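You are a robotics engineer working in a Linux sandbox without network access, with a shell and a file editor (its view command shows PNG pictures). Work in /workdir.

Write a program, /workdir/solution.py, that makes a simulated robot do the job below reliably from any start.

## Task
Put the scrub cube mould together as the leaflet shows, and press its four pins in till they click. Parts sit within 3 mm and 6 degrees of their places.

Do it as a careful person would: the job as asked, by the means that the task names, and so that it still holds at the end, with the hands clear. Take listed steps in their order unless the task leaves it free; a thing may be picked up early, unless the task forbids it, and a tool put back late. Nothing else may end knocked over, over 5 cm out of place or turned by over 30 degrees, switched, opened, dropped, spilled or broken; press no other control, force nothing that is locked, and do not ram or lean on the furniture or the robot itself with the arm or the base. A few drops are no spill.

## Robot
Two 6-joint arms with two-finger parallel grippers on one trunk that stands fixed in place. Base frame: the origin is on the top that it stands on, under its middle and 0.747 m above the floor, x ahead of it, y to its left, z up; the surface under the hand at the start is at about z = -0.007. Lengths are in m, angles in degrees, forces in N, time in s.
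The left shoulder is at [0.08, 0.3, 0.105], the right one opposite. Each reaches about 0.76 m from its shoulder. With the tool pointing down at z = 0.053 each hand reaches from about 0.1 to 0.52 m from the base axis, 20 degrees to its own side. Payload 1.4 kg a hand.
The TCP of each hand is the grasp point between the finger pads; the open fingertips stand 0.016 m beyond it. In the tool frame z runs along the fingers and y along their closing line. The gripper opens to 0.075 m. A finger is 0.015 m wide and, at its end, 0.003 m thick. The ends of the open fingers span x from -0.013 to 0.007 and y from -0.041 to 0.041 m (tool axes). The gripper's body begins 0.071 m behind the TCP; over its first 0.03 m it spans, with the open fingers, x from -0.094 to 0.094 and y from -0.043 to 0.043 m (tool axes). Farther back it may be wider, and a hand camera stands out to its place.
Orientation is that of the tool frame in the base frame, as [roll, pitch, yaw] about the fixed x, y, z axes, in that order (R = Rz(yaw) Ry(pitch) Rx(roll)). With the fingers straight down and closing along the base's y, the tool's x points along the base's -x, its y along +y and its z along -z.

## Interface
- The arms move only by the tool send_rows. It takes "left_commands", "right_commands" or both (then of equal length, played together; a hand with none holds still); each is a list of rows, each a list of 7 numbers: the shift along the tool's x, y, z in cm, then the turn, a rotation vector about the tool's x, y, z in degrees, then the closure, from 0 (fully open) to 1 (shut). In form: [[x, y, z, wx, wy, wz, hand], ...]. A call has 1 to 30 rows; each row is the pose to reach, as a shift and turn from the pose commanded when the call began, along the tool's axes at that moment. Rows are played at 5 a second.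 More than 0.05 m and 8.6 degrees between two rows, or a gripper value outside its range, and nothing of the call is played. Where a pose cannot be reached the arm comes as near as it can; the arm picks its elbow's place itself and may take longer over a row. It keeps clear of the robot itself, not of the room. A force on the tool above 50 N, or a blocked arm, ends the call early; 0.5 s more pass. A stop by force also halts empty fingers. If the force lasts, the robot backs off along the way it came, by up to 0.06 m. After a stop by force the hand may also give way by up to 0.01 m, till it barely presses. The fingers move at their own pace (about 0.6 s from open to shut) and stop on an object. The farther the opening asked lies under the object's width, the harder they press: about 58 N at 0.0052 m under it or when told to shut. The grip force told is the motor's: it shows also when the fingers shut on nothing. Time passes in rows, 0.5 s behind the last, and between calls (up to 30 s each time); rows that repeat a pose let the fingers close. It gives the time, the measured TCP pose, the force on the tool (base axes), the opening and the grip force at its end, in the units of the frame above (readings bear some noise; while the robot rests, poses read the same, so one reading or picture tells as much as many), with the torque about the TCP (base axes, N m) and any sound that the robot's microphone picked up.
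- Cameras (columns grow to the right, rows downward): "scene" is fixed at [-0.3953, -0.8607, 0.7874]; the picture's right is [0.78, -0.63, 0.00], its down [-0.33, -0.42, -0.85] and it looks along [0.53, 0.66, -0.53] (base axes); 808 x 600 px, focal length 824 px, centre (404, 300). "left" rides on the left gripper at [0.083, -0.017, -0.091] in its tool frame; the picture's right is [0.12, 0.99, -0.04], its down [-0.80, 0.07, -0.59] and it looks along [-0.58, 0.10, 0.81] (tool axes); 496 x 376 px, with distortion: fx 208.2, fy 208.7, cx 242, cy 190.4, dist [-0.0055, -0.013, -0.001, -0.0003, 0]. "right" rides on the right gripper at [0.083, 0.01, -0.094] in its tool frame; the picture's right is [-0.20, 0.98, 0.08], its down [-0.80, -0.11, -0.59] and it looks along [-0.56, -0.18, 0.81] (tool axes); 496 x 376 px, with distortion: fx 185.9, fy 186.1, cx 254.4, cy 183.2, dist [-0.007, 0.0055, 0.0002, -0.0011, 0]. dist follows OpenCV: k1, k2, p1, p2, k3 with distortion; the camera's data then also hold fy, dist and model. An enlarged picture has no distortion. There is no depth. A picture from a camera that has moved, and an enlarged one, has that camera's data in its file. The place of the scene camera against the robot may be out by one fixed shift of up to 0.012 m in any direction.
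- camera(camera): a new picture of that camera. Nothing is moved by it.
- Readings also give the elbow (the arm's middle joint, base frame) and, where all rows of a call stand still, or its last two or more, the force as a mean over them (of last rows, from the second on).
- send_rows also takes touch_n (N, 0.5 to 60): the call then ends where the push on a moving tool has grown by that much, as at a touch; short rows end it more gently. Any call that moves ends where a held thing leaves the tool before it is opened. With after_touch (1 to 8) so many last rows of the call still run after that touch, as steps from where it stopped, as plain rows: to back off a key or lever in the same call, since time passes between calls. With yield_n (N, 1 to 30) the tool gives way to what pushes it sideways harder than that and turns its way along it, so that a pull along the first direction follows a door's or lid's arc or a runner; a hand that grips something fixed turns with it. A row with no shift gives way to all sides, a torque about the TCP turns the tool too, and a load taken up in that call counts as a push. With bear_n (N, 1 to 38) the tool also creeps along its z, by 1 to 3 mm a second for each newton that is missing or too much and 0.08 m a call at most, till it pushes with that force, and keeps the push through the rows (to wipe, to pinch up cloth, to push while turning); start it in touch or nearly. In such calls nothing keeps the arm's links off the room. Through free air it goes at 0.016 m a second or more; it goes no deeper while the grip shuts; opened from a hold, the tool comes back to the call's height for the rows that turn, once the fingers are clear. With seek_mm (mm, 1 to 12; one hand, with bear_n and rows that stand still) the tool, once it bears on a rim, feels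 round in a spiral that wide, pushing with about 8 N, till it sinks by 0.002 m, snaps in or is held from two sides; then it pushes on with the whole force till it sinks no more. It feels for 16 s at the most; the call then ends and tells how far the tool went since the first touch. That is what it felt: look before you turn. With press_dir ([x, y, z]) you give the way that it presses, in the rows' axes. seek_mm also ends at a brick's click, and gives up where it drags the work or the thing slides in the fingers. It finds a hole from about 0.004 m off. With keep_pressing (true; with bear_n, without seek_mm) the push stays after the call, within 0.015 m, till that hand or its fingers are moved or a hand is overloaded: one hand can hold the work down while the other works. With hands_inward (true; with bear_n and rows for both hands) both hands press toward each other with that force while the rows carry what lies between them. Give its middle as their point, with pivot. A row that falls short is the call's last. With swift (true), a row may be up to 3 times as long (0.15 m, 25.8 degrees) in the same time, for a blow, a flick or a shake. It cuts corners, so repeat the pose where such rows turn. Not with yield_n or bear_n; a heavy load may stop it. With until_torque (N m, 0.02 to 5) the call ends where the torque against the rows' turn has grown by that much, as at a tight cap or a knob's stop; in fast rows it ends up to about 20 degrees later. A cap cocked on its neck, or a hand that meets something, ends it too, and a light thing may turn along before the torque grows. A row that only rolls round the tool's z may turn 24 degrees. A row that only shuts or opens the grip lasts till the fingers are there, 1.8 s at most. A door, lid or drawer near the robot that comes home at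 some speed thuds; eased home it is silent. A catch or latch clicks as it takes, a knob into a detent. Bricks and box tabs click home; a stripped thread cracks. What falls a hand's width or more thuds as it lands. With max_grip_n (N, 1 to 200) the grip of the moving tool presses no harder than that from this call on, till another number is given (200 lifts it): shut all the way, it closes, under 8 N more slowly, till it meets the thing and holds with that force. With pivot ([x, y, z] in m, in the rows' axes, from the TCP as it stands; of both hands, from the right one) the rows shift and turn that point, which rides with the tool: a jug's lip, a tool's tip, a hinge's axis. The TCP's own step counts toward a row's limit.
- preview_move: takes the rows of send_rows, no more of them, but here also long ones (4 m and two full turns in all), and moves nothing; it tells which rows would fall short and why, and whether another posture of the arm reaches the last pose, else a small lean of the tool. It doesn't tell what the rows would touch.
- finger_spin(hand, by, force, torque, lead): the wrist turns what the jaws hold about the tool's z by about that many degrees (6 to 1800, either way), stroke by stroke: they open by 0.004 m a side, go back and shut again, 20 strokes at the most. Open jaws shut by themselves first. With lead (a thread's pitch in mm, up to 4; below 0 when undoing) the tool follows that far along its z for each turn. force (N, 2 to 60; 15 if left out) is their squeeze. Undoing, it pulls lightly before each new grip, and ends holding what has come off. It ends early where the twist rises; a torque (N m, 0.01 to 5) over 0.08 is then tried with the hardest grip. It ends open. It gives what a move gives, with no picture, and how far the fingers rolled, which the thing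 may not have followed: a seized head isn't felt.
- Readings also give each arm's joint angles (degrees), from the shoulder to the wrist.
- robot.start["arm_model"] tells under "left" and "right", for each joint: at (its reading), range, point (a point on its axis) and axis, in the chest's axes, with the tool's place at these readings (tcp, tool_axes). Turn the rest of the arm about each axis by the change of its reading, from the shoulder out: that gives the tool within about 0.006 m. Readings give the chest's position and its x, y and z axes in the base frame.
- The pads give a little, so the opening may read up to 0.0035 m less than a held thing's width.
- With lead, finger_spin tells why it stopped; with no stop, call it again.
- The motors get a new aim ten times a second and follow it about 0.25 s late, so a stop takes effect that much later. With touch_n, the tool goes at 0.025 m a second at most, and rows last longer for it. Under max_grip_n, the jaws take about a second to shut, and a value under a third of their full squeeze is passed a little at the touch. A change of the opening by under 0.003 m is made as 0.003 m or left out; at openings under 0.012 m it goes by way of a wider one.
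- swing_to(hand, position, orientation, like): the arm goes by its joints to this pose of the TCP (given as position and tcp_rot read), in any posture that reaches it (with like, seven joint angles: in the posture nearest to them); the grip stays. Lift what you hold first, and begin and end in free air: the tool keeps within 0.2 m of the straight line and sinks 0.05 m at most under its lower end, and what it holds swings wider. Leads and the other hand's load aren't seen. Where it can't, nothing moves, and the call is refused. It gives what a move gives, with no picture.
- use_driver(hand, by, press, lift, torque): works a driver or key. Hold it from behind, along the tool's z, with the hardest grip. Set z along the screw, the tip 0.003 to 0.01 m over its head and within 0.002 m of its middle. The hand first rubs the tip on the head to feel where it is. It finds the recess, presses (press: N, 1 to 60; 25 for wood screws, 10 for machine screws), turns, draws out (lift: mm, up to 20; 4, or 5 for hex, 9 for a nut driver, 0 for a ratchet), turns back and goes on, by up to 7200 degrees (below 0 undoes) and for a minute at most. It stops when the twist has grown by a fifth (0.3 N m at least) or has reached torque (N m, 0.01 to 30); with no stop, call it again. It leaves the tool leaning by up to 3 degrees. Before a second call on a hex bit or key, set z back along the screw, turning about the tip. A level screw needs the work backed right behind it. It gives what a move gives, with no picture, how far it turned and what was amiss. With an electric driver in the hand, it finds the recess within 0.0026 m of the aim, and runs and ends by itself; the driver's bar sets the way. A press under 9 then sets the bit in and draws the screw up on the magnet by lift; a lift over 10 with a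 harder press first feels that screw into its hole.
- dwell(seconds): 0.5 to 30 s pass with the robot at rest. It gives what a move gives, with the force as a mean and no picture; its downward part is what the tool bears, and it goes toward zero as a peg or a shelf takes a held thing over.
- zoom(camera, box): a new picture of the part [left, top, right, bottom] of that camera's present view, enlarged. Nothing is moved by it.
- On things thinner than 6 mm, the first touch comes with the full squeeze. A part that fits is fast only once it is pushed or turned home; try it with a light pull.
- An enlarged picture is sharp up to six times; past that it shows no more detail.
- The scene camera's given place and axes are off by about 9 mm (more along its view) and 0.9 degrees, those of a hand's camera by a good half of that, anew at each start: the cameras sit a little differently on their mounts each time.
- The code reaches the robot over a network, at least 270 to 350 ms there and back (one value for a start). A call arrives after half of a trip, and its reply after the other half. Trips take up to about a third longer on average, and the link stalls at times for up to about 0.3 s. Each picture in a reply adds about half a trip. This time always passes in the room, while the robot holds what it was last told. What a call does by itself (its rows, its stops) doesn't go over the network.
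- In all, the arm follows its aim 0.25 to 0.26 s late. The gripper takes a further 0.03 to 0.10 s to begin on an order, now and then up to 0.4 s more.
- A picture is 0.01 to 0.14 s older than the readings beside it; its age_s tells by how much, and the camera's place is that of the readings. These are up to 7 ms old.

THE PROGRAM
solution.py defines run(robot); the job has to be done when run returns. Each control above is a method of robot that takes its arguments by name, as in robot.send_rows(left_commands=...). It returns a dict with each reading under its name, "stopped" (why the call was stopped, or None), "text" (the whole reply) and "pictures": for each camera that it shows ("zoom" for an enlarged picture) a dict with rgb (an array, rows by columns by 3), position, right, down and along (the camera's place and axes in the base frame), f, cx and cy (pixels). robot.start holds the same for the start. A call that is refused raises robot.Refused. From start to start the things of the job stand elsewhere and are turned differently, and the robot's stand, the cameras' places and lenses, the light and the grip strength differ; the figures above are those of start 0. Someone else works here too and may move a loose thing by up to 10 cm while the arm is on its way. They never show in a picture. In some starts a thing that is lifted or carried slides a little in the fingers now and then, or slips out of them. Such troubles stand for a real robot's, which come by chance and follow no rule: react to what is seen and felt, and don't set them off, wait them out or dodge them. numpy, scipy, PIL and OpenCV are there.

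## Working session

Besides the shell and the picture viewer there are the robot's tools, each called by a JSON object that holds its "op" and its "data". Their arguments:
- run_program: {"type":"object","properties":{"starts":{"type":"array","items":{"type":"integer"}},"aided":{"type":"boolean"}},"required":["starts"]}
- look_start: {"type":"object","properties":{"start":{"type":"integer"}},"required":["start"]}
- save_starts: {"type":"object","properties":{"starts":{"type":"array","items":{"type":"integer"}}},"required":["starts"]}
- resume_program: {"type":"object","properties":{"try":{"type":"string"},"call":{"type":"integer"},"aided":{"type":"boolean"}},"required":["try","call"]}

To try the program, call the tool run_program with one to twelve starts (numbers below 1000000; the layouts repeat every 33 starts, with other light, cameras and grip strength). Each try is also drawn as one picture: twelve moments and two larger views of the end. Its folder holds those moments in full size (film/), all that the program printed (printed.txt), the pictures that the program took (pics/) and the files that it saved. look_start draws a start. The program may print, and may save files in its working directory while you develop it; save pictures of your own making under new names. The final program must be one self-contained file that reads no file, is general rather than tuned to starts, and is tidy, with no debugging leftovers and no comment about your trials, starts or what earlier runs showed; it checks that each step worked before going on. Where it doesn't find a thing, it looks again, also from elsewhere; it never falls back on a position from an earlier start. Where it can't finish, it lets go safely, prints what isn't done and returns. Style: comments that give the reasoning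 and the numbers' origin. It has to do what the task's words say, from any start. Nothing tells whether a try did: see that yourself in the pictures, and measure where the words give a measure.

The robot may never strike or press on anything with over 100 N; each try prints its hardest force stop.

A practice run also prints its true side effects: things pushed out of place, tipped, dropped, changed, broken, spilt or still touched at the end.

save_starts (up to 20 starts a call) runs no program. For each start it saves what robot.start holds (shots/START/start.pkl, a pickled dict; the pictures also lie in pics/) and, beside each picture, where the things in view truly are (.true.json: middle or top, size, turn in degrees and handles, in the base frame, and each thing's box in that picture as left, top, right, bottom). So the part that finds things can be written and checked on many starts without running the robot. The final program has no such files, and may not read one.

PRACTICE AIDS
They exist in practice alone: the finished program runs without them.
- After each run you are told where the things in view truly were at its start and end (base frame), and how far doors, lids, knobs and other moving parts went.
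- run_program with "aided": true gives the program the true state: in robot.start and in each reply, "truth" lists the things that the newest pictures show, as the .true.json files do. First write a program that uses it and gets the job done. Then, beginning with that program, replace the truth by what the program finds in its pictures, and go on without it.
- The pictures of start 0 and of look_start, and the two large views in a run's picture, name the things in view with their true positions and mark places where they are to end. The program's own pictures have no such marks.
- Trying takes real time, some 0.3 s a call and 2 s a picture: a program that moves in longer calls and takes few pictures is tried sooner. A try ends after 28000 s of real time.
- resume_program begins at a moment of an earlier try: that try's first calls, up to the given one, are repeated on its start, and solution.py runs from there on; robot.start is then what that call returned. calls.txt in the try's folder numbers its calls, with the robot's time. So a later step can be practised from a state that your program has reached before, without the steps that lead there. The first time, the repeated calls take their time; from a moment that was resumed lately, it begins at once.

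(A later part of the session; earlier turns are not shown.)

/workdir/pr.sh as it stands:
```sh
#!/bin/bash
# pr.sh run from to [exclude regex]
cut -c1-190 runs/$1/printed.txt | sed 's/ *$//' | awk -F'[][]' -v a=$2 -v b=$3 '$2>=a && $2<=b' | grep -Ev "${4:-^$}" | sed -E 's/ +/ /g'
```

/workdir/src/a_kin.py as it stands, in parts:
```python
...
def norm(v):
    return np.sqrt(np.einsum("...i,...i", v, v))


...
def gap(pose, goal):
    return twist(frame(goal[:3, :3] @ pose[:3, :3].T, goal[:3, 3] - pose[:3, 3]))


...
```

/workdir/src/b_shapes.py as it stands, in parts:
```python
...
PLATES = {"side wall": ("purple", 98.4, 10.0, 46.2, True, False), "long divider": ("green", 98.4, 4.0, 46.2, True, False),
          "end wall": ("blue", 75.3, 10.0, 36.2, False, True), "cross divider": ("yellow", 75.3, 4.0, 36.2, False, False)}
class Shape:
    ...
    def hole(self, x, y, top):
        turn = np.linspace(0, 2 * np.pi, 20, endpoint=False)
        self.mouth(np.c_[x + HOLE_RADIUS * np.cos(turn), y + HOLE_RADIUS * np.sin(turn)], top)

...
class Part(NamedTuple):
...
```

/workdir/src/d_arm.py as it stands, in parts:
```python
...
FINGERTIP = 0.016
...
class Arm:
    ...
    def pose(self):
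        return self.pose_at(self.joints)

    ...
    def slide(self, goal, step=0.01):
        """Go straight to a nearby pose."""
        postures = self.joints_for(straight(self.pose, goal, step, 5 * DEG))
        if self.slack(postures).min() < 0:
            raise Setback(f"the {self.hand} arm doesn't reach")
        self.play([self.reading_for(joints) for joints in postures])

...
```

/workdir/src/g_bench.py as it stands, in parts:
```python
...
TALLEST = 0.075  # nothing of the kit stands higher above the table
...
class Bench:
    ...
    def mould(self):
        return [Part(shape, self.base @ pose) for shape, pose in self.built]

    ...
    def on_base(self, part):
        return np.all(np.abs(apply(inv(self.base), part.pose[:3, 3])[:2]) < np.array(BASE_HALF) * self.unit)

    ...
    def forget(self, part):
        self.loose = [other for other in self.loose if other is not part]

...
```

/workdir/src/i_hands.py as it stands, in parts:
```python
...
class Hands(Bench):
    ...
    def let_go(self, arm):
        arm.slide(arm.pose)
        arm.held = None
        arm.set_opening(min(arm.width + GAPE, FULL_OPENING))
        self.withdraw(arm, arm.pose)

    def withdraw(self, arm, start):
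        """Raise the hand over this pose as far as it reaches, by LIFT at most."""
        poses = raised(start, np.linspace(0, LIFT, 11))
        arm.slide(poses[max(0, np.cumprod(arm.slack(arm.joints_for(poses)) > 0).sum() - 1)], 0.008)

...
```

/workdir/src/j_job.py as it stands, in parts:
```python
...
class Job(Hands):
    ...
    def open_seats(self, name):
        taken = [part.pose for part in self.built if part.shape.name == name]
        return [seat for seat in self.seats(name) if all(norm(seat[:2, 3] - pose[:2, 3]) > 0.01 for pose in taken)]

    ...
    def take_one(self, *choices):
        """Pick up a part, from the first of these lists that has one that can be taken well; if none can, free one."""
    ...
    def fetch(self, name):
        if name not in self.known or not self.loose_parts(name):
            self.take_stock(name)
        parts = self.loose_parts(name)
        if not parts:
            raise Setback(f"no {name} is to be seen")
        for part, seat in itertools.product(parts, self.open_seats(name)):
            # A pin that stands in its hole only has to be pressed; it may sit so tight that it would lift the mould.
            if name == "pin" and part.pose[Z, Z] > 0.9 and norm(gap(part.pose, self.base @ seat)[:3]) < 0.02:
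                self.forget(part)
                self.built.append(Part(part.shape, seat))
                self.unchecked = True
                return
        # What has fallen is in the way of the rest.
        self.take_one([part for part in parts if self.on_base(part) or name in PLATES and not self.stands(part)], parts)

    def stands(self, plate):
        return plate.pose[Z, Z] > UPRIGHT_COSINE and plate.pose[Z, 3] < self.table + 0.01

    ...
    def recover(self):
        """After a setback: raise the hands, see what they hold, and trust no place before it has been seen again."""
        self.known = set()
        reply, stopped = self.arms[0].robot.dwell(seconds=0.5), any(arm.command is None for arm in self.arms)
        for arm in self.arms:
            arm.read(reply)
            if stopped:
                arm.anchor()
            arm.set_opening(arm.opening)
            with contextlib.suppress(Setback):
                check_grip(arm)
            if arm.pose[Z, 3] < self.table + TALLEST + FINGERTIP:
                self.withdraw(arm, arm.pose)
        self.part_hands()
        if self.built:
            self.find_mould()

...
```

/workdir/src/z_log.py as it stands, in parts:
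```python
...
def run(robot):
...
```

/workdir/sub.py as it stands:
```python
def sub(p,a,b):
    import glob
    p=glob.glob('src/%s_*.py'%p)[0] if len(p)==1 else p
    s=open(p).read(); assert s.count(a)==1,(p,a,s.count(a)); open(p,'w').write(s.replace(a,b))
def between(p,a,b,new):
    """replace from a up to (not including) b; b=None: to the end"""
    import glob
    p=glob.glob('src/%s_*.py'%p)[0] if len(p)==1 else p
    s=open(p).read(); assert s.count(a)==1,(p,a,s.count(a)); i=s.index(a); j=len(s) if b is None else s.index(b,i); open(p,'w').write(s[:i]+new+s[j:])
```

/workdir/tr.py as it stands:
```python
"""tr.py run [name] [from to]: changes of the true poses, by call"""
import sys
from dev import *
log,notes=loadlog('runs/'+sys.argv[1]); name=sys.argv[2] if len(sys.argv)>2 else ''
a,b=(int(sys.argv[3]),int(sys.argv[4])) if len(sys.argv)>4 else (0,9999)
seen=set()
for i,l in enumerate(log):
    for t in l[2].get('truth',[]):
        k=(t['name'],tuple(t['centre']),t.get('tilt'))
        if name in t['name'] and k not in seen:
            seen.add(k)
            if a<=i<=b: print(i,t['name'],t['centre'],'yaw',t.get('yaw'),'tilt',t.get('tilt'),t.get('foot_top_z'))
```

```bash
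cd /workdir && cat src/g_bench.py src/h_plan.py
```

```text
# ---------------------------------------------------------------- the bench

PARKED = np.array([-75, -20, 100, 70, 90, 0]) * DEG  # either arm, swung out to its own side with the hand raised
TALLEST = 0.075  # nothing of the kit stands higher above the table


def facing(pose, like):
    """Of the two poses that look the same for a part with two like ends, the one nearer to another."""
    return pose if pose[:3, X] @ like[:3, X] > 0 else pose @ turn(Z, math.pi)


def tray_side(name):
    return LEFT if name == "pin" or PLATES[name][4] else RIGHT


class Bench:
    """The two arms, and what their cameras have told of the things on the table."""

    def __init__(self, robot):
        self.arms = [Arm(robot, "left"), Arm(robot, "right")]
        self.table, self.base, self.unit, self.shapes = 0.0, None, MM, {}
        self.built = []  # the mould so far, in the base's frame
        self.unchecked = False  # whether its last part has yet to be found home
        self.loose = []  # the parts seen elsewhere, in the robot's frame
        self.trays, self.tray_homes = {}, {}  # by side
        self.handing = False  # whether both arms are at work, to hand a plate over
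        self.random = np.random.default_rng(0)

    def mould(self):
        return [Part(shape, self.base @ pose) for shape, pose in self.built]

    def others(self, without=None):
        return [part for part in [*self.mould(), *self.loose, *self.trays.values()] if part is not without]

    def on_base(self, part):
        return np.all(np.abs(apply(inv(self.base), part.pose[:3, 3])[:2]) < np.array(BASE_HALF) * self.unit)

    def loose_parts(self, name):
        return [part for part in self.loose if part.shape.name == name]

    def forget(self, part):
        self.loose = [other for other in self.loose if other is not part]

    def other(self, arm):
        return self.arms[arm is self.arms[0]]

    def other_hand(self, arm):
        """In a handover, the other hand and then what it holds; at other times that is parked out of the way."""
        other = self.other(arm)
        load = [] if other.held is None else [Part(other.held, other.pose @ other.hold)]
        return [Part(hand_shape(), other.pose), *load] if self.handing else []

    def boxes(self, arm, without=None, high=False):
        """All that the arm has to keep clear of; with high, it stays above whatever may stand on the table."""
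        boxes = [*FIXTURES, (self.other(arm).shoulder, *TURRET), (self.other(arm).links(self.other(arm).joints)[1], *BOOM),
                 *[(each.shoulder, *FOOT) for each in self.arms],
                 (shift(), (-1, -1, -1), (1, 1, self.table + TALLEST * high))]
        return boxes + hulls_of(self.others(without))

    def arm_for(self, point):
        return self.arms[int(point[Y] < 0)]

    def park(self, arm):
        if np.abs(arm.joints - PARKED).max() > 10 * DEG:
            arm.follow(route(arm, PARKED, self.boxes(arm, high=True) + hulls_of(self.other_hand(arm))))

    def travel(self, arm, posture, high=False, opening=None):
        """Bring one arm to a posture, the other out of its way first."""
        if opening is not None:
            arm.opening = opening
        if not self.handing:
            self.park(self.other(arm))
        arm.follow(route(arm, posture, self.boxes(arm, high=high) + hulls_of(self.other_hand(arm))))

    def view(self, arm, target, distances, merit=lambda postures, sights: -sights[:, Z]):
        """Go to look at the target, as steeply as may be unless another merit is given."""
        postures, sights = viewpoints(arm, target, distances, self.boxes(arm, high=True) + hulls_of(self.other_hand(arm)))
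        self.travel(arm, postures[np.argmax(merit(postures, sights) - 0.01 * norm(postures - arm.joints))], high=True)

    def calibrate(self, arm, hint):
        """Look at the bare base from seven sides, to learn how this arm errs. Gives the base's pose and scale."""
        shape, targets = base_shape(1.0), itertools.cycle([hint, (0.29, 0.1, 0), (0.29, -0.1, 0), (0.29, 0.3, 0)])
        base, pictures, sightings, visited = None, [], [], []

        def novelty(postures, sights):
            return norm((postures[:, None] - visited) * (1, 1, 1, 1, 1, 0.5)).min(1) - 3 * sights[:, Z]

        for _ in range(20):
            try:
                if base is None:
                    self.view(arm, next(targets), [0.32])
                else:
                    self.view(arm, base[:3, 3], (0.24, 0.28, 0.32), novelty)
            except Setback:
                base = None
                continue
            picture = arm.look()
            pictures.append(picture)
            visited.append(arm.joints)
            base = find_base(picture, shape, BASE_HEIGHT * MM)
            if base is None:
                dbg("no base")
                continue
            base = facing(base, turn(Z, -90 * DEG))
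            sightings.append((arm.joints_for(arm.reading), inv(picture.pose) @ base))
            tips = find_fingertips(arm, pictures) if len(sightings) >= 7 else None
            if tips is None:
                continue
            fitted, scale, worst = calibrate(arm, sightings, tips, shift(*base[:2, 3], 0.014) @ turn(Z, yaw_of(base)))
            dbg("calib", arm.hand, fitted[:3, 3] / MM, round(yaw_of(fitted) / DEG, 1), "scale %.4f worst %.1f" % (scale, worst), arm.joint_errors / DEG)
            keep("calib", hand=arm.hand, base=fitted, scale=scale, je=arm.joint_errors, me=arm.mount_error, sightings=sightings, tips=tips)
            if worst < 7:
                # The base is white, which tells this camera's colour cast.
                spots = picture.project(apply(base, grid(np.linspace(-0.09, 0.09, 10), (-0.04, 0, 0.04), [0]).T))
                arm.gains, arm.calibrated = 215 / np.median(sample(picture.rgb, spots[picture.shows(spots)]), 0), True
                return fitted, scale
            # The sightings disagree, so the base has been moved between them.
            sightings = sightings[3:]
        raise Setback(f"the {arm.hand} camera doesn't find the base")

    def set_up(self):
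        left, right = self.arms
        by_right, right_scale = self.calibrate(right, (0.29, 0.05, 0))
        by_left, left_scale = self.calibrate(left, by_right[:3, 3])
        # Each arm's foot stands some millimetres from where it is said to; both are to tell of one frame.
        self.base = by_left
        if norm(gap(by_left, by_right)[:3]) < 0.035:
            self.base = nudged(by_left, gap(by_left, by_right) / 2)
            left.restand(self.base @ inv(by_left))
            right.restand(self.base @ inv(by_right))
        scale = (left_scale + right_scale) / 2
        self.unit, self.table = scale * MM, self.base[Z, 3] - BASE_HEIGHT * scale * MM
        self.shapes = {"pin": pin_shape(scale), **{name: plate_shape(name, scale) for name in PLATES}}
        self.built = [Part(base_shape(scale), np.eye(4))]

    def outlooks(self, side):
        """Yield pictures of the table from one place after another, beginning on this side of the base."""
        spots = grid(np.arange(TABLE[0][X], TABLE[1][X], 0.015), np.arange(TABLE[0][Y], TABLE[1][Y], 0.015), [self.table]).T
        # The trays stand about 0.27 m beside the base. A place grows less likely each time that a picture shows it.
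        distances = norm(spots[:, :2] - self.base[:2, 3] - (0, side * 0.27))
        odds = np.exp(-distances / 0.15) * np.where(distances < 0.15, 3, 1)

        def merit(postures, sights):
            shown = arm.would_see(postures, spots) @ odds
            return shown / (shown.max() + 1e-12) - sights[:, Z]

        for _ in range(16):
            target = spots[odds.argmax()] + self.random.normal(size=3) * (0.01, 0.01, 0)
            arm = self.arm_for(target)
            try:
                self.view(arm, target, (0.3, 0.33), merit)
            except Setback:
                odds[norm(spots - target) < 0.06] /= 5
                continue
            odds[arm.would_see(arm.joints, spots)] /= 5
            yield arm.look()

    def survey(self, wanted):
        """Look for standing plates until as many of each kind are known as wanted says."""
        found, parts, floor = [], [], self.table + TRAY[2] * self.unit
        self.loose = [part for part in self.loose if part.shape.name not in wanted]

        def scan(picture):
            """Note the plates of which both ends show, and give those of which that has yet to be."""
            seen = [sighting for name in wanted for sighting in find_plates(picture, self.shapes[name], floor, self.others())
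                    if not self.on_base(sighting[1])]
            found.extend((score, part) for score, part in seen if picture.shows(picture.project(beyond_ends(part, 0.005))).all())
            return [part for _, part in seen if not any(same_place(other.pose, part.pose) for _, other in found)]

        for picture in itertools.islice(self.outlooks(tray_side(next(iter(wanted)))), 6):
            if glimpsed := scan(picture):
                ends = np.concatenate([beyond_ends(part, 0.015) for part in glimpsed])
                arm = self.arm_for(ends.mean(0))
                with contextlib.suppress(Setback):
                    self.view(arm, ends.mean(0), (0.24, 0.28), lambda postures, sights: arm.would_see(postures, ends).mean(1) - sights[:, Z])
                    scan(arm.look())
            parts = []
            for _, part in sorted(found, key=lambda sighting: -sighting[0]):
                if not any(same_place(other.pose, part.pose) for other in parts):
                    parts.append(part)
            if all(sum(part.shape.name == name for part in parts) >= count for name, count in wanted.items()):
                break
        self.loose += parts

    def examine_plate(self, arm, shape, middle):
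        """Look from both its sides at a plate that has its middle near this pose, and give it as it lies."""
        points, pictures = apply(middle @ centred(shape).pose, shape.points[::25]), []
        for side in np.outer((-1, 1), unit(np.cross(middle[:3, X], (0, 0, 1)))):
            self.view(arm, middle[:3, 3], (0.2, 0.24, 0.28),
                      lambda postures, sights: np.minimum(sights @ side, 0.4) - sights[:, Z] + arm.would_see(postures, points).mean(1))
            pictures.append(arm.look())
        pose = find_fallen(pictures, shape, middle[Z, 3], self.others() + self.other_hand(arm)[:1])
        if pose is None:
            raise Setback(f"the {shape.name} can't be made out")
        return Part(shape, pose)

    def survey_fallen(self, name, count):
        """Look for plates that lie anyhow, first between their tray and the mould, until this many loose ones are known."""
        shape, outlooks = self.shapes[name], self.outlooks(tray_side(name) / 2)
        while len(self.loose_parts(name)) < count and (picture := next(outlooks, None)):
            for middle in fallen_guesses(picture, shape, self.table + 0.03, self.others())[:1]:
                with contextlib.suppress(Setback):
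                    self.loose.append(self.examine_plate(self.arm_for(middle[:3, 3]), shape, middle))

    def place_tray(self, side):
        """Most plates stand in the slots of their tray, so while all are there they tell where it is."""
        plates = [part for part in self.loose if part.shape.name in PLATES and tray_side(part.shape.name) == side]
        poses = sorted((facing(part.pose, turn(Z, -90 * DEG)) for part in plates), key=lambda pose: pose[X, 3])
        if len(poses) != len(TRAY_SLOTS[side]):
            return
        middles = [apply(pose, (0, -slot * self.unit, 0)) for pose, slot in zip(poses, TRAY_SLOTS[side])]
        pose = shift(*np.median(middles, 0)[:2], self.table) @ turn(Z, np.median([yaw_of(pose) for pose in poses]))
        self.trays[side], self.tray_homes[side] = Part(tray_shape(self.unit / MM, side), pose), pose[:3, 3].copy()
        if side == LEFT:
            # Till the pins have been looked for, the rack is taken to be full.
            racked = pose @ frame(origin=grid(RACK_HOLES, [RACK[0]], [RACK[3] + HEAD_HALF]).T * self.unit)
            self.loose = [part for part in self.loose if part.shape.name != "pin"] + [Part(self.shapes["pin"], pin) for pin in racked]

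    def see_tray(self, picture):
        """The left tray's pose by this picture, and the length of its outline that was found there."""
        tray, others = self.trays[LEFT], self.others(self.trays[LEFT])
        pose, share = fit_near([picture], [Part(tray.shape, np.eye(4))], tray.pose, (15, 15, 1.5, 0.3, 0.3, 5), 15, others)
        return pose, share * len(Outline(picture, tray.shape, pose, others).uv) * 2.5 * self.unit

    def find_mould(self):
        """Look where the mould is now."""
        x, y = self.base[:2, 3]
        for dx, dy in [(0, 0), (0, 0.08), (0, -0.08), (-0.06, 0), (0.06, 0)]:
            arm = min(self.arms, key=lambda arm: abs(arm.shoulder[Y, 3] - y - dy) + 0.3 * (arm.held is not None))
            try:
                self.view(arm, (x + dx, y + dy, self.table), (0.3, 0.33))
            except Setback:
                continue
            picture = arm.look()
            guesses = [self.base, *(facing(pose, self.base) for pose in base_guesses(picture, self.built[0].shape, self.base[Z, 3]))]
            for shape, seat in [part for part in self.built if part.shape.name in PLATES][-1:]:
                plates = find_plates(picture, shape, (self.base @ seat)[Z, 3], [], 0)
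                guesses += [facing(plate.pose, self.base @ seat) @ inv(seat) for _, plate in plates]
            fits = [fit([picture], self.built, guess, (8, 8, 3, 0.5, 0.5, 3), 8) for guess in guesses]
            pose, share = max(fits, key=lambda result: result[1])
            dbg("find mould", gap(self.base, pose) / np.repeat([MM, DEG], 3), np.array([f[1] for f in fits]))
            if share > 0.65:
                self.base = pose
                return
        raise Setback("the mould can't be found")

    def hidden_share(self, arm, points, sights):
        """For each direction of sight, the share of the points that known things hide."""
        eyes, ends = (points - 0.1 * sights[:, None]).reshape(-1, 3), np.tile(points, (len(sights), 1))
        hidden = [blocked(apply(inv(pose), eyes), apply(inv(pose), ends), np.array([box])) for pose, *box in self.boxes(arm)]
        return np.any(hidden, 0).reshape(len(sights), -1).mean(1)

    def examine_pins(self, near):
        """Look closely from two sides at what seems to be a pin, and note the pins that are there."""
        arm, pictures = self.arm_for(near), []
        patch = grid(*(near[:2, None] + np.linspace(-0.012, 0.012, 4)), [self.table + 0.012]).T

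        def merit(postures, sights):
            apart = sum(np.arccos(np.clip(sights @ unit(near - picture.pose[:3, 3]), math.cos(40 * DEG), 1)) for picture in pictures)
            return apart - sights[:, Z] - self.hidden_share(arm, patch, sights)

        for _ in range(2):
            self.view(arm, near, (0.2, 0.24, 0.28), merit)
            pictures.append(arm.look(near + grid(*[(-0.03, 0.03)] * 3).T))
        for pose in find_pins(pictures, self.shapes["pin"], near, self.table, [part for part in self.others() if part.shape.name != "pin"]):
            if np.all(norm(self.known_pins() - pose[:3, 3]) > 0.012):
                self.loose.append(Part(self.shapes["pin"], pose))

    def known_pins(self):
        return np.reshape([part.pose[:3, 3] for part in self.others() if part.shape.name == "pin"], (-1, 3))

    def survey_pins(self, count):
        """Look for pins until this many loose ones are known."""
        self.loose = [part for part in self.loose if part.shape.name != "pin"]
        for picture in self.outlooks(LEFT):
            # Half of its outline tells the tray's place to about 5 mm.
            (shape, known), (pose, length) = self.trays[LEFT], self.see_tray(picture)
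            if length > 0.45 and norm(apply(pose, shape.points) - apply(known, shape.points)).max() > 0.01:
                dbg("TRAY moved", gap(known, pose) / np.repeat([MM, DEG], 3))
                known[:] = shift(*pose[:2, 3], self.table) @ turn(Z, yaw_of(pose))
            for spot in red_spots(picture):
                eye, ray = picture.pose[:3, 3], picture.ray(spot)
                near = eye + ray * (self.table + 0.025 - eye[Z]) / min(ray[Z], -0.01)
                if on_table(near) and np.all(norm(np.cross(self.known_pins() - eye, ray)) > 0.014):
                    with contextlib.suppress(Setback):
                        self.examine_pins(near)
            if len(self.loose_parts("pin")) >= count:
                return


# ---------------------------------------------------------------- choosing grips

LIFT = 0.05  # the straight way up from a grip or a seat: it takes a plate's foot above the others' tops
GAPE = 0.011  # by how much the open fingers are wider than the part
PINCH = shift(-1.5 * MM, 0, -10.5 * MM)  # a pin lies this near the fingers' ends, which keeps them off the table
# Merits are 0 at best; 1 is about the worth of a millimetre of room beside a finger.
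LAST_RESORT = -20


class Grips(NamedTuple):
    poses: np.ndarray  # of the tool, in the part's frame
    merits: np.ndarray
    width: float
    opening: float
    offset: np.ndarray = np.eye(4)  # of the open hand; the shutting fingers draw the part into line


class Move(NamedTuple):
    merit: float
    arm: Arm
    part: Part
    grip: np.ndarray
    kind: Grips  # None for a push
    goal: np.ndarray


def likenesses(shape):
    """The turns about its z after which a part looks as before."""
    return turn(Z, np.arange(0, 360, 10 if shape.name == "pin" else 180) * DEG)


def setting_grips(shape):
    """The grips with which a part can be set in: the best are in its middle and from straight above."""
    if shape.name == "pin":
        along, lean = grid((0, 5 * shape.unit), np.r_[-70:-44:4, -40:41:10, 46:71:4] * DEG)
        poses = shift(z=along) @ pointing_down(0, lean) @ PINCH
    else:
        # Cross parts are held between the long plates, where the tapering fingers can't go as deep.
        depth = 0.023 if PLATES[shape.name][4] else 0.016
        along, lean = grid(np.arange(-60, 61, 4) * shape.unit, np.arange(-40, 41, 10) * DEG)
        poses = shift(along, 0, shape.height - depth) @ pointing_down(0, lean) @ shift(z=-FINGERTIP)
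    return Grips(poses, -np.abs(along) / 0.02 - np.abs(lean) / (20 * DEG), shape.thickness, shape.thickness + GAPE)


def carrying_grips(shape):
    """The grips that only carry a lying pin: by its head or, where it lies against something, by its shaft or its ends."""
    along, lean, back = grid((0, -8, 8), np.r_[-135:-44:15, 45:136:15], (0, 2.5))
    head = Grips(shift(z=along * shape.unit) @ pointing_down(0, lean * DEG) @ PINCH @ shift(z=-back * MM),
                 -np.abs(along) / 10 - np.abs(np.abs(lean) - 90) / 20 - 1.5 * back, shape.thickness, shape.thickness + GAPE)
    # The fingers' slanting backs must lean away from the head.
    lean, width = np.r_[-140:-109:15, 60:136:15], 2 * SHAFT_RADIUS * shape.unit
    shaft = Grips(shift(z=-27 * shape.unit) @ pointing_down(0, lean * DEG) @ PINCH @ shift(z=-2 * MM),
                  -5 - np.abs(np.abs(lean) - 90) / 20, width, width + 0.009)
    top, tip, back = HEAD_HALF * shape.unit, PIN_TIP * shape.unit, shift(z=-2 * MM)
    ends = Grips(shift(z=(top + tip) / 2) @ turn(X, np.array([-90, 90]) * DEG) @ PINCH @ back, np.full(2, -7.0), top - tip, top - tip + GAPE)
    return [head, shaft, ends,
            *(grips._replace(merits=grips.merits - 3, offset=shift(y=side * 3 * MM)) for grips in (head, shaft) for side in (-1, 1)),
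            *(shaft._replace(merits=shaft.merits - 3, opening=0.024, offset=turn(Z, side * 30 * DEG)) for side in (-1, 1))]


def edge_grips(shape):
    """The grips across a lying plate, between its notches, with the fingertips about level with its lowest edge."""
    places = np.outer((-1, 1), (10, 28, 55, 70) if PLATES[shape.name][4] else (10, 28, 41, 54)).ravel()
    along, beyond, heading, lean, roll = grid(places, (-0.35 * shape.thickness / MM, 0, 3), (0, 180), range(-30, 31, 15), (-15, 0, 15))
    depth = (shape.thickness * np.cos(roll * DEG) + shape.height * np.sin(np.abs(roll) * DEG)) / 2 + beyond * MM
    poses = (shift(along * shape.unit, 0, shape.height / 2) @ turn(X, (90 + roll) * DEG) @ shift(z=-depth)
             @ pointing_down(heading * DEG, lean * DEG) @ shift(z=-FINGERTIP))
    merits = (beyond - 3) / 2 - np.abs(along) / 20 - np.abs(lean) / 10 - np.abs(roll) / 4
    return Grips(poses, merits, shape.height, shape.height + GAPE)


def clear_of(arm, shape, edge_grip):
    """For each likeness of a plate and each setting grip, whether it is clear of another hand that has this grip."""
    grips, hand = setting_grips(shape), hulls_of([Part(hand_shape(), edge_grip)])
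    return room_for_hand(arm, likenesses(shape)[:, None] @ grips.poses, grips.opening, hand) > 3 * MM


def way_up(poses):
    """The steepest way up on which the pads slide over what lies between them; straight back if they lie about level."""
    up = (0, 0, 1) - poses[..., :3, Y] * poses[..., Z, Y, None]
    return unit(np.where(up[..., Z:] > 0.15, up, -poses[..., :3, Z]))


def raised(poses, distance):
    return frame(origin=np.expand_dims(distance, -1) * way_up(poses)) @ poses


def shunned(arm, poses):
    """The merit that each tool pose loses for being near those at which the arm has failed."""
    apart = [inv(failure) @ poses for failure in arm.failures]
    return sum(12 * ((norm(a[..., :3, 3]) < 0.012) & (np.trace(a, 0, -2, -1) > 2 + 2 * math.cos(20 * DEG))) for a in apart)


def ease(arm, poses, opening, boxes, lift=LIFT):
    """For each tool pose, the merit of bringing the open hand straight down to it; -inf if that can't be done."""
    low, high = arm.joints_for(poses), arm.joints_for(raised(poses, lift))
    slack, room = np.minimum(arm.slack(low), arm.slack(high)), np.full(poses.shape[:-2], FAR)
    askew = np.abs(poses[..., Z, Y])
    good = (slack > SLACK) & (askew < math.sin(52 * DEG)) & (poses[..., Z, Z] < -0.3)
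    # Just above the grip, so that the nearness of the floor to the fingertips doesn't hide that of other things.
    for height, width in ((2.5 * MM, opening), (2.5 * MM, max(opening - GAPE, 0)), (lift / 4, opening), (lift, opening)):
        room[good] = np.minimum(room[good], clearances(arm, arm.joints_for(raised(poses[good], height)), width, boxes).min(1))
        good &= room > -4 * MM
    # Places are known only to some millimetres and the soft arms do no harm by a graze, so an overlap may be tried.
    cramp = np.interp(room / MM, (-4, -1, 1, 5), (2 * LAST_RESORT, LAST_RESORT, -4, 0))
    # An arm that is nearly stretched follows its commands badly.
    stretch = np.minimum(high[..., 2] / DEG - 50, 0) / 8
    return np.where(good, cramp + np.minimum(slack / DEG - 8, 0) / 3 + stretch - 5 * askew - shunned(arm, poses), -np.inf)


def easiest(arm, shape, poses, grips, opening, boxes):
    """For each grip, the best ease with a part at one of these poses or their likenesses, and that pose."""
    poses = (np.array(poses)[:, None] @ likenesses(shape)).reshape(-1, 4, 4)
    eases = ease(arm, poses[:, None] @ grips, opening, boxes)
    return eases.max(0), poses[eases.argmax(0)]
```

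```bash
cd /workdir && grep -l "robot's body" runs/*/printed.txt; cat > /tmp/q.py <<'E'
import pickle,sys,glob,numpy as np
np.set_printoptions(precision=1,suppress=True,linewidth=200)
import subprocess
for f in subprocess.run("grep -l \"robot's body\" runs/*/printed.txt",shell=True,capture_output=True,text=True).stdout.split():
    try: log,notes=pickle.load(open(f.replace('printed.txt','log.pkl'),'rb'))
    except Exception as e: print(f,e); continue
    for i,(n,kw,r) in enumerate(log):
        if "robot's body" in r.get('text','') and n=='send_rows':
            print(f,i)
            for j in (i-1,i):
                n,kw,r=log[j]
                print('   ',n,{k:(len(v),np.array(v)[-1]) for k,v in kw.items() if 'commands' in k}, r.get('left_joint angles'))
E
python3 /tmp/q.py | head -60; grep -n "PIN_TIP\b.*=\|PIN_PROUD.*=\|EAR.*=" src/b_shapes.py
```

```text
runs/018_start20/printed.txt
runs/021_start1/printed.txt
runs/026_start6/printed.txt
runs/018_start20/printed.txt 427
    send_rows {'left_commands': (1, array([ 0. ,  0.1, -0.1,  0.4,  0.5, -0. ,  0.7]))} [-49.0, -22.4, 0.0, 143.9, 47.0, 75.7, 5.7]
    send_rows {'left_commands': (7, array([ 0.3,  0.5,  1.9,  0. , -0. , -0. ,  0.7]))} [-49.2, -21.9, 0.0, 144.6, 45.8, 75.7, 5.4]
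runs/018_start20/printed.txt 507
    zoom {} None
    send_rows {'left_commands': (3, array([ 0.7, -0.1,  2.6, -0.1, -2.2, -1.7,  0.8]))} [-7.2, -37.6, 0.0, 143.7, 75.9, 104.7, 86.6]
runs/018_start20/printed.txt 524
    zoom {} None
    send_rows {'left_commands': (4, array([ 1. ,  0.1,  2.8, -0.9, -0.4,  0.6,  0.8]))} [-17.1, -35.8, 0.0, 145.4, 76.7, 70.7, -102.9]
runs/018_start20/printed.txt 541
    zoom {} None
    send_rows {'left_commands': (3, array([-0.7,  0.1,  2.7, -1.2, -2.4,  1.2,  0.8]))} [-43.8, -24.0, 0.0, 144.7, 71.0, 80.2, 49.4]
runs/021_start1/printed.txt 725
    zoom {} None
    send_rows {'left_commands': (4, array([-2.5,  0.8,  1.3, -0.7,  0.1, -1.3,  1. ]))} [115.2, -13.2, 0.0, 155.0, 45.0, 151.5, -88.9]
runs/021_start1/printed.txt 743
    zoom {} None
    send_rows {'left_commands': (3, array([-2.6,  0.8,  1.3, -0.8, -0.3, -1.3,  1. ]))} [115.3, -13.1, 0.0, 154.8, 45.9, 151.5, -88.6]
runs/021_start1/printed.txt 761
    zoom {} None
    send_rows {'left_commands': (4, array([-2.5,  0.8,  1.3, -0.7, -0.2, -1.5,  1. ]))} [115.6, -12.9, 0.0, 154.7, 45.9, 151.3, -88.3]
runs/026_start6/printed.txt 446
    send_rows {'left_commands': (5, array([ 5.2,  1.7, -0.7, -1.7, 10.3,  5.2,  1. ]))} [78.6, -35.1, 0.0, 162.1, -1.3, 116.6, 19.7]
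    send_rows {'left_commands': (5, array([ -5.7,  -1.4,  -0.4,   2.5, -10.3,  -5.5,   1. ]))} [78.6, -35.5, 0.0, 162.4, -1.7, 116.6, 19.6]
19:EAR = (101.4, 10.0, 10.0)  # outer end, half width, height
21:HEAD_RADIUS, HEAD_HALF, SHAFT_RADIUS, PIN_TIP = 9.03, 15.6, 4.0, -35.6
24:PIN_PROUD = 10.0  # how far above its place a pin rests before it is pressed
```

```bash
cd /workdir && cat > /tmp/e.py <<'E'
from sub import *
sub('j','''        for part, seat in itertools.product(parts, self.open_seats(name)):
            # A pin that stands in its hole only has to be pressed; it may sit so tight that it would lift the mould.
            if name == "pin" and part.pose[Z, Z] > 0.9 and norm(gap(part.pose, self.base @ seat)[:3]) < 0.02:
                self.forget(part)
                self.built.append(Part(part.shape, seat))
                self.unchecked = True
                return
        # What has fallen is in the way of the rest.
        self.take_one([part for part in parts if self.on_base(part) or name in PLATES and not self.stands(part)], parts)
''','''        if not any(self.count_in(part, 0.018) for part in parts):
            # What has fallen is in the way of the rest.
            self.take_one([part for part in parts if self.on_base(part) or name in PLATES and not self.stands(part)], parts)

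    def count_in(self, part, tolerance):
        """Whether this is a pin in its hole. If so it counts as set in, as it may sit so tight that it would lift the mould."""
        for seat in self.open_seats("pin") if part.shape.name == "pin" and part.pose[Z, Z] > 0.9 else ():
            miss = gap(self.base @ seat, part.pose)
            if norm(miss[:2]) < tolerance and -0.02 < miss[Z] < tolerance:
                self.forget(part)
                self.built.append(Part(part.shape, seat))
                self.unchecked = True
                return True
        return False
''')
sub('j','''            if arm.pose[Z, 3] < self.table + TALLEST + FINGERTIP:
                self.withdraw(arm, arm.pose)
''','''            if arm.held is not None and self.count_in(Part(arm.held, arm.pose @ arm.hold), 0.006):
                self.let_go(arm)
            elif arm.pose[Z, 3] < self.table + TALLEST + FINGERTIP:
                self.withdraw(arm, arm.pose)
''')
sub('i','''        arm.slide(arm.pose)
        arm.held = None
''','''        with contextlib.suppress(Setback):
            arm.slide(arm.pose)
        arm.held = None
''')
E
python3 /tmp/e.py 2>&1 || (cp /tmp/e.py ./_e.py && python3 _e.py); ./pr.sh 026_start6 205 245; python3 tr.py 026_start6 "" 205 232 | grep -v "locking pin" | head -30
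```

```text
[205] held [0.2 0.25 0.23 0.09 0.43 0. ] 0.81
[205] mould [-0.3 0.66 -0.17 -0.05 -0.05 -0.24] 0.87
[205] at [ 0.05 -0.33 -0.5 0.06 0.2 0.24] [0.5 0.7 5.2]
[210] mould [ 0.34 0.26 -0.75 0.55 0.02 0. ] 0.85
[210] rises end wall [0.5 0.52] 0.88
[210] MOVE end wall right -2.6 [ 384.53 -272.56 -3.3 ] lean 20 w 9 [0. 0.] [-77.92 -0. 0. ] [-0.34 -0. -0.94]
[213] refit [-1.88 0.63 -2.26 -0.02 -0.02 0.3 ] 0.58
[215] refit [-0.3 0.78 -0.31 -0.08 0.08 0.31] 0.65
[215] steer [-1.51 0.1 2.1 ]
[216] steer [-0.88 0.54 -0.65]
[217] straddle over 24 away 0.0 [ 1.15 -0.06 -0.6 ] [ 0. -0.2 1. ]
[217] steer [ 1.15 -0.06 -0.6 ]
[218] gripped 8.7 [ 0.65 -0.36 -0.47 0.19 -0.03 -0.22]
[220] held [ 3.56 0.55 8.76 0.11 -0.96 -0.07] 0.58
[220] slid [ 3.41 0.1 11.99 0.08 -0.13 -0.16] 0.63
[220] DELIVER -0.0
[222] held [ 0.19 0.02 -0.81 0.09 0.12 0.06] 0.76
[222] mould [-0.22 1.19 1.81 -0.66 0.06 0.29] 0.86
[224] held [-0.09 0.05 -1.07 0.08 -0.11 0.07] 0.79
[224] mould [ 0.83 0.95 0.08 -0.06 0.02 -0.23] 0.87
[224] steer [-2.06 -0.48 5.53 -2.09 -0.41 4.31]
[226] held [-0.01 0.01 -1.02 0.04 0.03 0.11] 0.80
[226] mould [ 0.23 0.31 -0.21 -0. 0.01 -0.06] 0.86
[226] steer [-0.61 0.55 1.53 -0.6 0.29 0.45]
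[228] held [ 0.06 -0.04 -0.87 0.09 0.43 0.06] 0.86
[228] mould [-0.28 -0.31 -0.02 0.1 0.02 0.1 ] 0.83
[228] at [ 0.17 0.12 -0.51 0.17 -0.3 -0.59] [3.5 7.5 4.7]
[236] mould [-1.67 -3.91 -2.7 0.67 0.13 -0.4 ] 0.85
[236] rises end wall [0.26 0.87] 0.84
[236] MOVE cross divider right -2.5 [ 219.62 -288.14 -2.09] lean 20 w 4 [0. 0.] [-37.56 0. 0. ] [-0.34 -0. -0.94]
[240] refit [-2.55 1.07 -2.09 -0.04 0.4 0.48] 0.84
[242] refit [ 0.31 -0.32 -0.41 -0.1 0.14 0.12] 0.83
[242] steer [-0.87 0.84 1.79]
[243] steer [0.25 0.16 0.1 ]
[244] straddle over 24 away 0.0 [ 0.34 0.9 -0.48] [ 0.1 -0.5 2.6]
[244] steer [ 0.34 0.9 -0.48]
[245] gripped 2.9 [ 0.24 -0.05 -0.65 0.27 0.02 -0.01]
218 end wall [0.387, -0.272, 0.015] yaw 95.0 tilt 1 [-0.002, 0.032]
218 cross divider [0.222, -0.288, 0.015] yaw 96.0 tilt 0 [-0.002, 0.032]
218 cross divider [0.262, -0.284, 0.015] yaw 96.0 tilt 0 [-0.002, 0.032]
218 cross divider [0.302, -0.28, 0.015] yaw 96.0 tilt 0 [-0.002, 0.032]
218 mould end tray [0.306, -0.28, 0.003] yaw -85.0 tilt 0 [-0.006, 0.011]
219 end wall [0.384, -0.272, 0.048] yaw 95.0 tilt 0 [0.031, 0.065]
221 end wall [0.254, 0.059, 0.077] yaw -175.0 tilt 1 [0.06, 0.094]
222 end wall [0.254, 0.059, 0.077] yaw -175.0 tilt 0 [0.06, 0.094]
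223 end wall [0.254, 0.06, 0.07] yaw -175.0 tilt 0 [0.053, 0.087]
225 end wall [0.256, 0.061, 0.066] yaw -175.0 tilt 0 [0.049, 0.083]
227 end wall [0.257, 0.061, 0.027] yaw -175.0 tilt 0 [0.01, 0.044]
```

```bash
cd /workdir && ./pr.sh 026_start27 176 228; cat exp/s14.py | head -50; cat show.py | head -60
```

```text
[179] refit [-0.7 9.45 -1.82 -0.03 -0.22 -0.06] 0.61
[181] refit [ -2.16 -20.46 0.16 -0.04 -0.08 0.46] 0.65
[181] steer [ 2.86 19.95 2.94]
[182] steer [ 1.12 -0.27 -1.42]
[183] straddle over 24 away 0.0 [ 0.77 -0.16 0.19] [-0.2 0.3 1.3]
[183] steer [ 0.77 -0.16 0.19]
[184] gripped 9.7 [ 0.38 0.15 -0.2 -0.04 -0.29 -0.05]
[186] held [0.08 0.03 0.23 0.01 0.21 0.02] 0.35
[186] slid [-10.73 0.07 3.44 0.08 -0.3 0.02] 0.69
[186] DELIVER -inf
[186] LAY -0.0 [ 301.64 -243.08 -1.37] [-0. 0. 1.]
[188] held [ 0.05 -0.01 0.06 0.07 0.1 0.03] 0.68
[190] laid [-0.16 0.09 12.95] [ 1.1 0.2 16.5]
[195] plate end wall [ 304.54 -242.26 -0.75] 86.8 score 1.00 share 0.65
[195] plate cross divider [ 258.78 -239.13 -1. ] 86.6 score 0.97 share 0.73
[195] plate cross divider [ 212.14 -236.44 -0.21] 86.8 score 0.71 share 0.86
[195] plate cross divider [ 184.34 -237.81 -0.25] 87.5 score 0.61 share 0.56
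[197] plate cross divider [ 213.48 -234.89 -0.42] 86.7 score 1.00 share 0.74
[197] plate cross divider [ 184.87 -237.88 -1.21] 87.5 score 1.00 share 0.66
[197] plate cross divider [ 259.02 -237.69 -1.08] 86.6 score 0.81 share 0.88
[197] MOVE end wall right -1.0 [ 304.54 -242.26 -0.75] lean 20 w 11 [0. 0.] [87.88 -0. 0. ] [-0.34 -0. -0.94]
[200] refit [-2.33 -1.62 -0.83 -0.03 -0.02 0.19] 0.58
[202] refit [ 0.2 6.07 0.65 -0.05 -0.03 0.12] 0.58
[202] steer [ 0.33 -4.3 0.86]
[203] steer [ 0.54 -3.5 -1.18]
[204] steer [ 0.16 -0.53 -0.79]
[205] straddle over 24 away 0.0 [-0.05 -0.48 -0.38] [0. 0.3 0.8]
[205] steer [-0.05 -0.48 -0.38]
[206] gripped 9.7 [-0.46 -0.39 -1.77 0.04 -0. 0.03]
[208] held [ 0.71 0.08 0.73 0.03 -0.04 -0.01] 0.43
[208] slid [ 4.04 -0.32 1.45 0.02 -0.26 -0.18] 0.61
[208] DELIVER -0.0
[210] held [ 0.11 -0.09 -1.98 -0.03 0.12 0. ] 0.83
[210] mould [-1.15 0.6 0.97 -0.51 -0.1 0.28] 0.86
[212] held [ 0.08 -0.06 -1.87 -0.07 0.25 -0. ] 0.84
[212] mould [ 0.74 0.69 0.03 -0.06 -0.01 -0.15] 0.86
[212] steer [-0.66 0.56 2.54 -0.62 1.1 3.38]
[214] held [-0.03 -0.06 -1.8 -0.06 0.21 -0.02] 0.84
[214] mould [ 0.09 0.21 -0.17 -0. 0.03 -0.01] 0.85
[214] steer [0.24 0.29 1.56 0.29 0.93 2.67]
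[216] held [ 0.03 -0.06 -1.91 -0.04 0.23 0. ] 0.84
[216] mould [-0. -0.07 0.23 0.03 -0.01 -0.07] 0.85
[216] steer [ 0.3 -0.14 -1.75 0.28 -0.37 -1.78]
[218] held [-0.28 -0.12 -2.24 -0. -0.26 0.01] 0.93
[218] mould [-0.24 0.04 0.31 -0.01 -0. -0.11] 0.86
[218] at [ 1.53 -0.54 -1.24 1.55 -0.7 0.9 ] [0.1 2.3 6.3]
[223] mould [-0.71 -0.55 -1.75 0.05 0.06 0.23] 0.83
[223] rises end wall [0.62 0.33] 0.88
[223] MOVE cross divider right -1.0 [ 184.87 -237.88 -1.21] lean 10 w 4 [0. 0.] [-0. 0. 0.] [-0.17 -0. -0.98]
[225] refit [-0.84 -0.57 -0.08 -0. -0.06 0.14] 0.94
[227] refit [-0.36 -0.22 0.74 -0. 0.02 0.03] 0.81
[227] steer [-0.48 0.86 0.46]
[228] straddle over 23 away 0.0 [-0.23 -0.02 -1.57] [0.1 0.5 1.4]
[228] steer [-0.23 -0.02 -1.57]
import sys,time; sys.path.insert(0,'exp')
from s5 import *
np.set_printoptions(precision=1); S.keep=lambda *a,**k:None
for run in sys.argv[1:]:
    log,notes=loadlog(run); P=pics(S,log,notes); job=jobat(log,notes,len(log)-1); sh=dict(job.shapes,base=job.built[0].shape); n=0; out=[]
    for j,m,f in notes:
        if m=='fit' and tuple(f['doubts'])==(2,0.3,2,0.2,1,0.3):
            mem=[S.Part(sh[a],p) for a,p in f['members']]; oth=[S.Part(sh[a],p) for a,p in f['others']]; p=P[f['uv'][0][0]]; g=f['guess']; n+=1
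            r0=S.fit([p],mem,g,f['doubts'],f['reach'],oth); r6=S.fit([p],mem,g,f['doubts'],6,oth)
            rs=S.best_of(S.fit([p],mem,g@S.shift(x*MM,0,z*MM),(3,.3,3,.2,4,.3),6,oth) for x,z in((0,0),(-4,0),(4,0),(0,4)))
            t=lambda r:(S.twist(S.inv(g)@r[0])/np.repeat([MM,DEG],3))[[0,2,4]]
            if S.norm(t(r0)-t(r6))>1 or rs[1]>r6[1]+.04: out.append('   %d %s r%d %s %.2f | %s %.2f | %s %.2f'%(j,mem[0].shape.name[:5],f['reach'],t(r0),r0[1],t(r6),r6[1],t(rs),rs[1]))
    print(run,n,len(out)); print('\n'.join(out[:7]))
"""show.py run i j k ... : logged pictures with the last fits drawn"""
import sys
from dev import *
S=loadsrc(); a=sys.argv[1:]; k=1.0; cols=3; raw=False
while a[0].startswith('-'):
    o=a.pop(0)
    if o=='-k': k=float(a.pop(0))
    if o=='-c': cols=int(a.pop(0))
    if o=='-r': raw=True
log,notes=loadlog('runs/'+a[0]); ims=[]
for i in map(int,a[1:]):
    while not log[i][2].get("pictures"): i-=1
    im=cv2.resize(getpic(log,i)['rgb'][:,:,::-1].copy(),None,fx=k,fy=k,interpolation=cv2.INTER_CUBIC)
    fs=[n for j,m,n in notes if m=='fit' and any(u[0]==i for u in n['uv'])]
    for n in ([] if raw else fs[-2:] if len(fs)<=3 else fs[-1:]): drawfit(im,n,k,i)
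    cv2.putText(im,str(i),(5,18),0,.6,(0,255,255),2); ims.append(im)
mont(ims,min(cols,len(ims)),'v/show.png',1)
```

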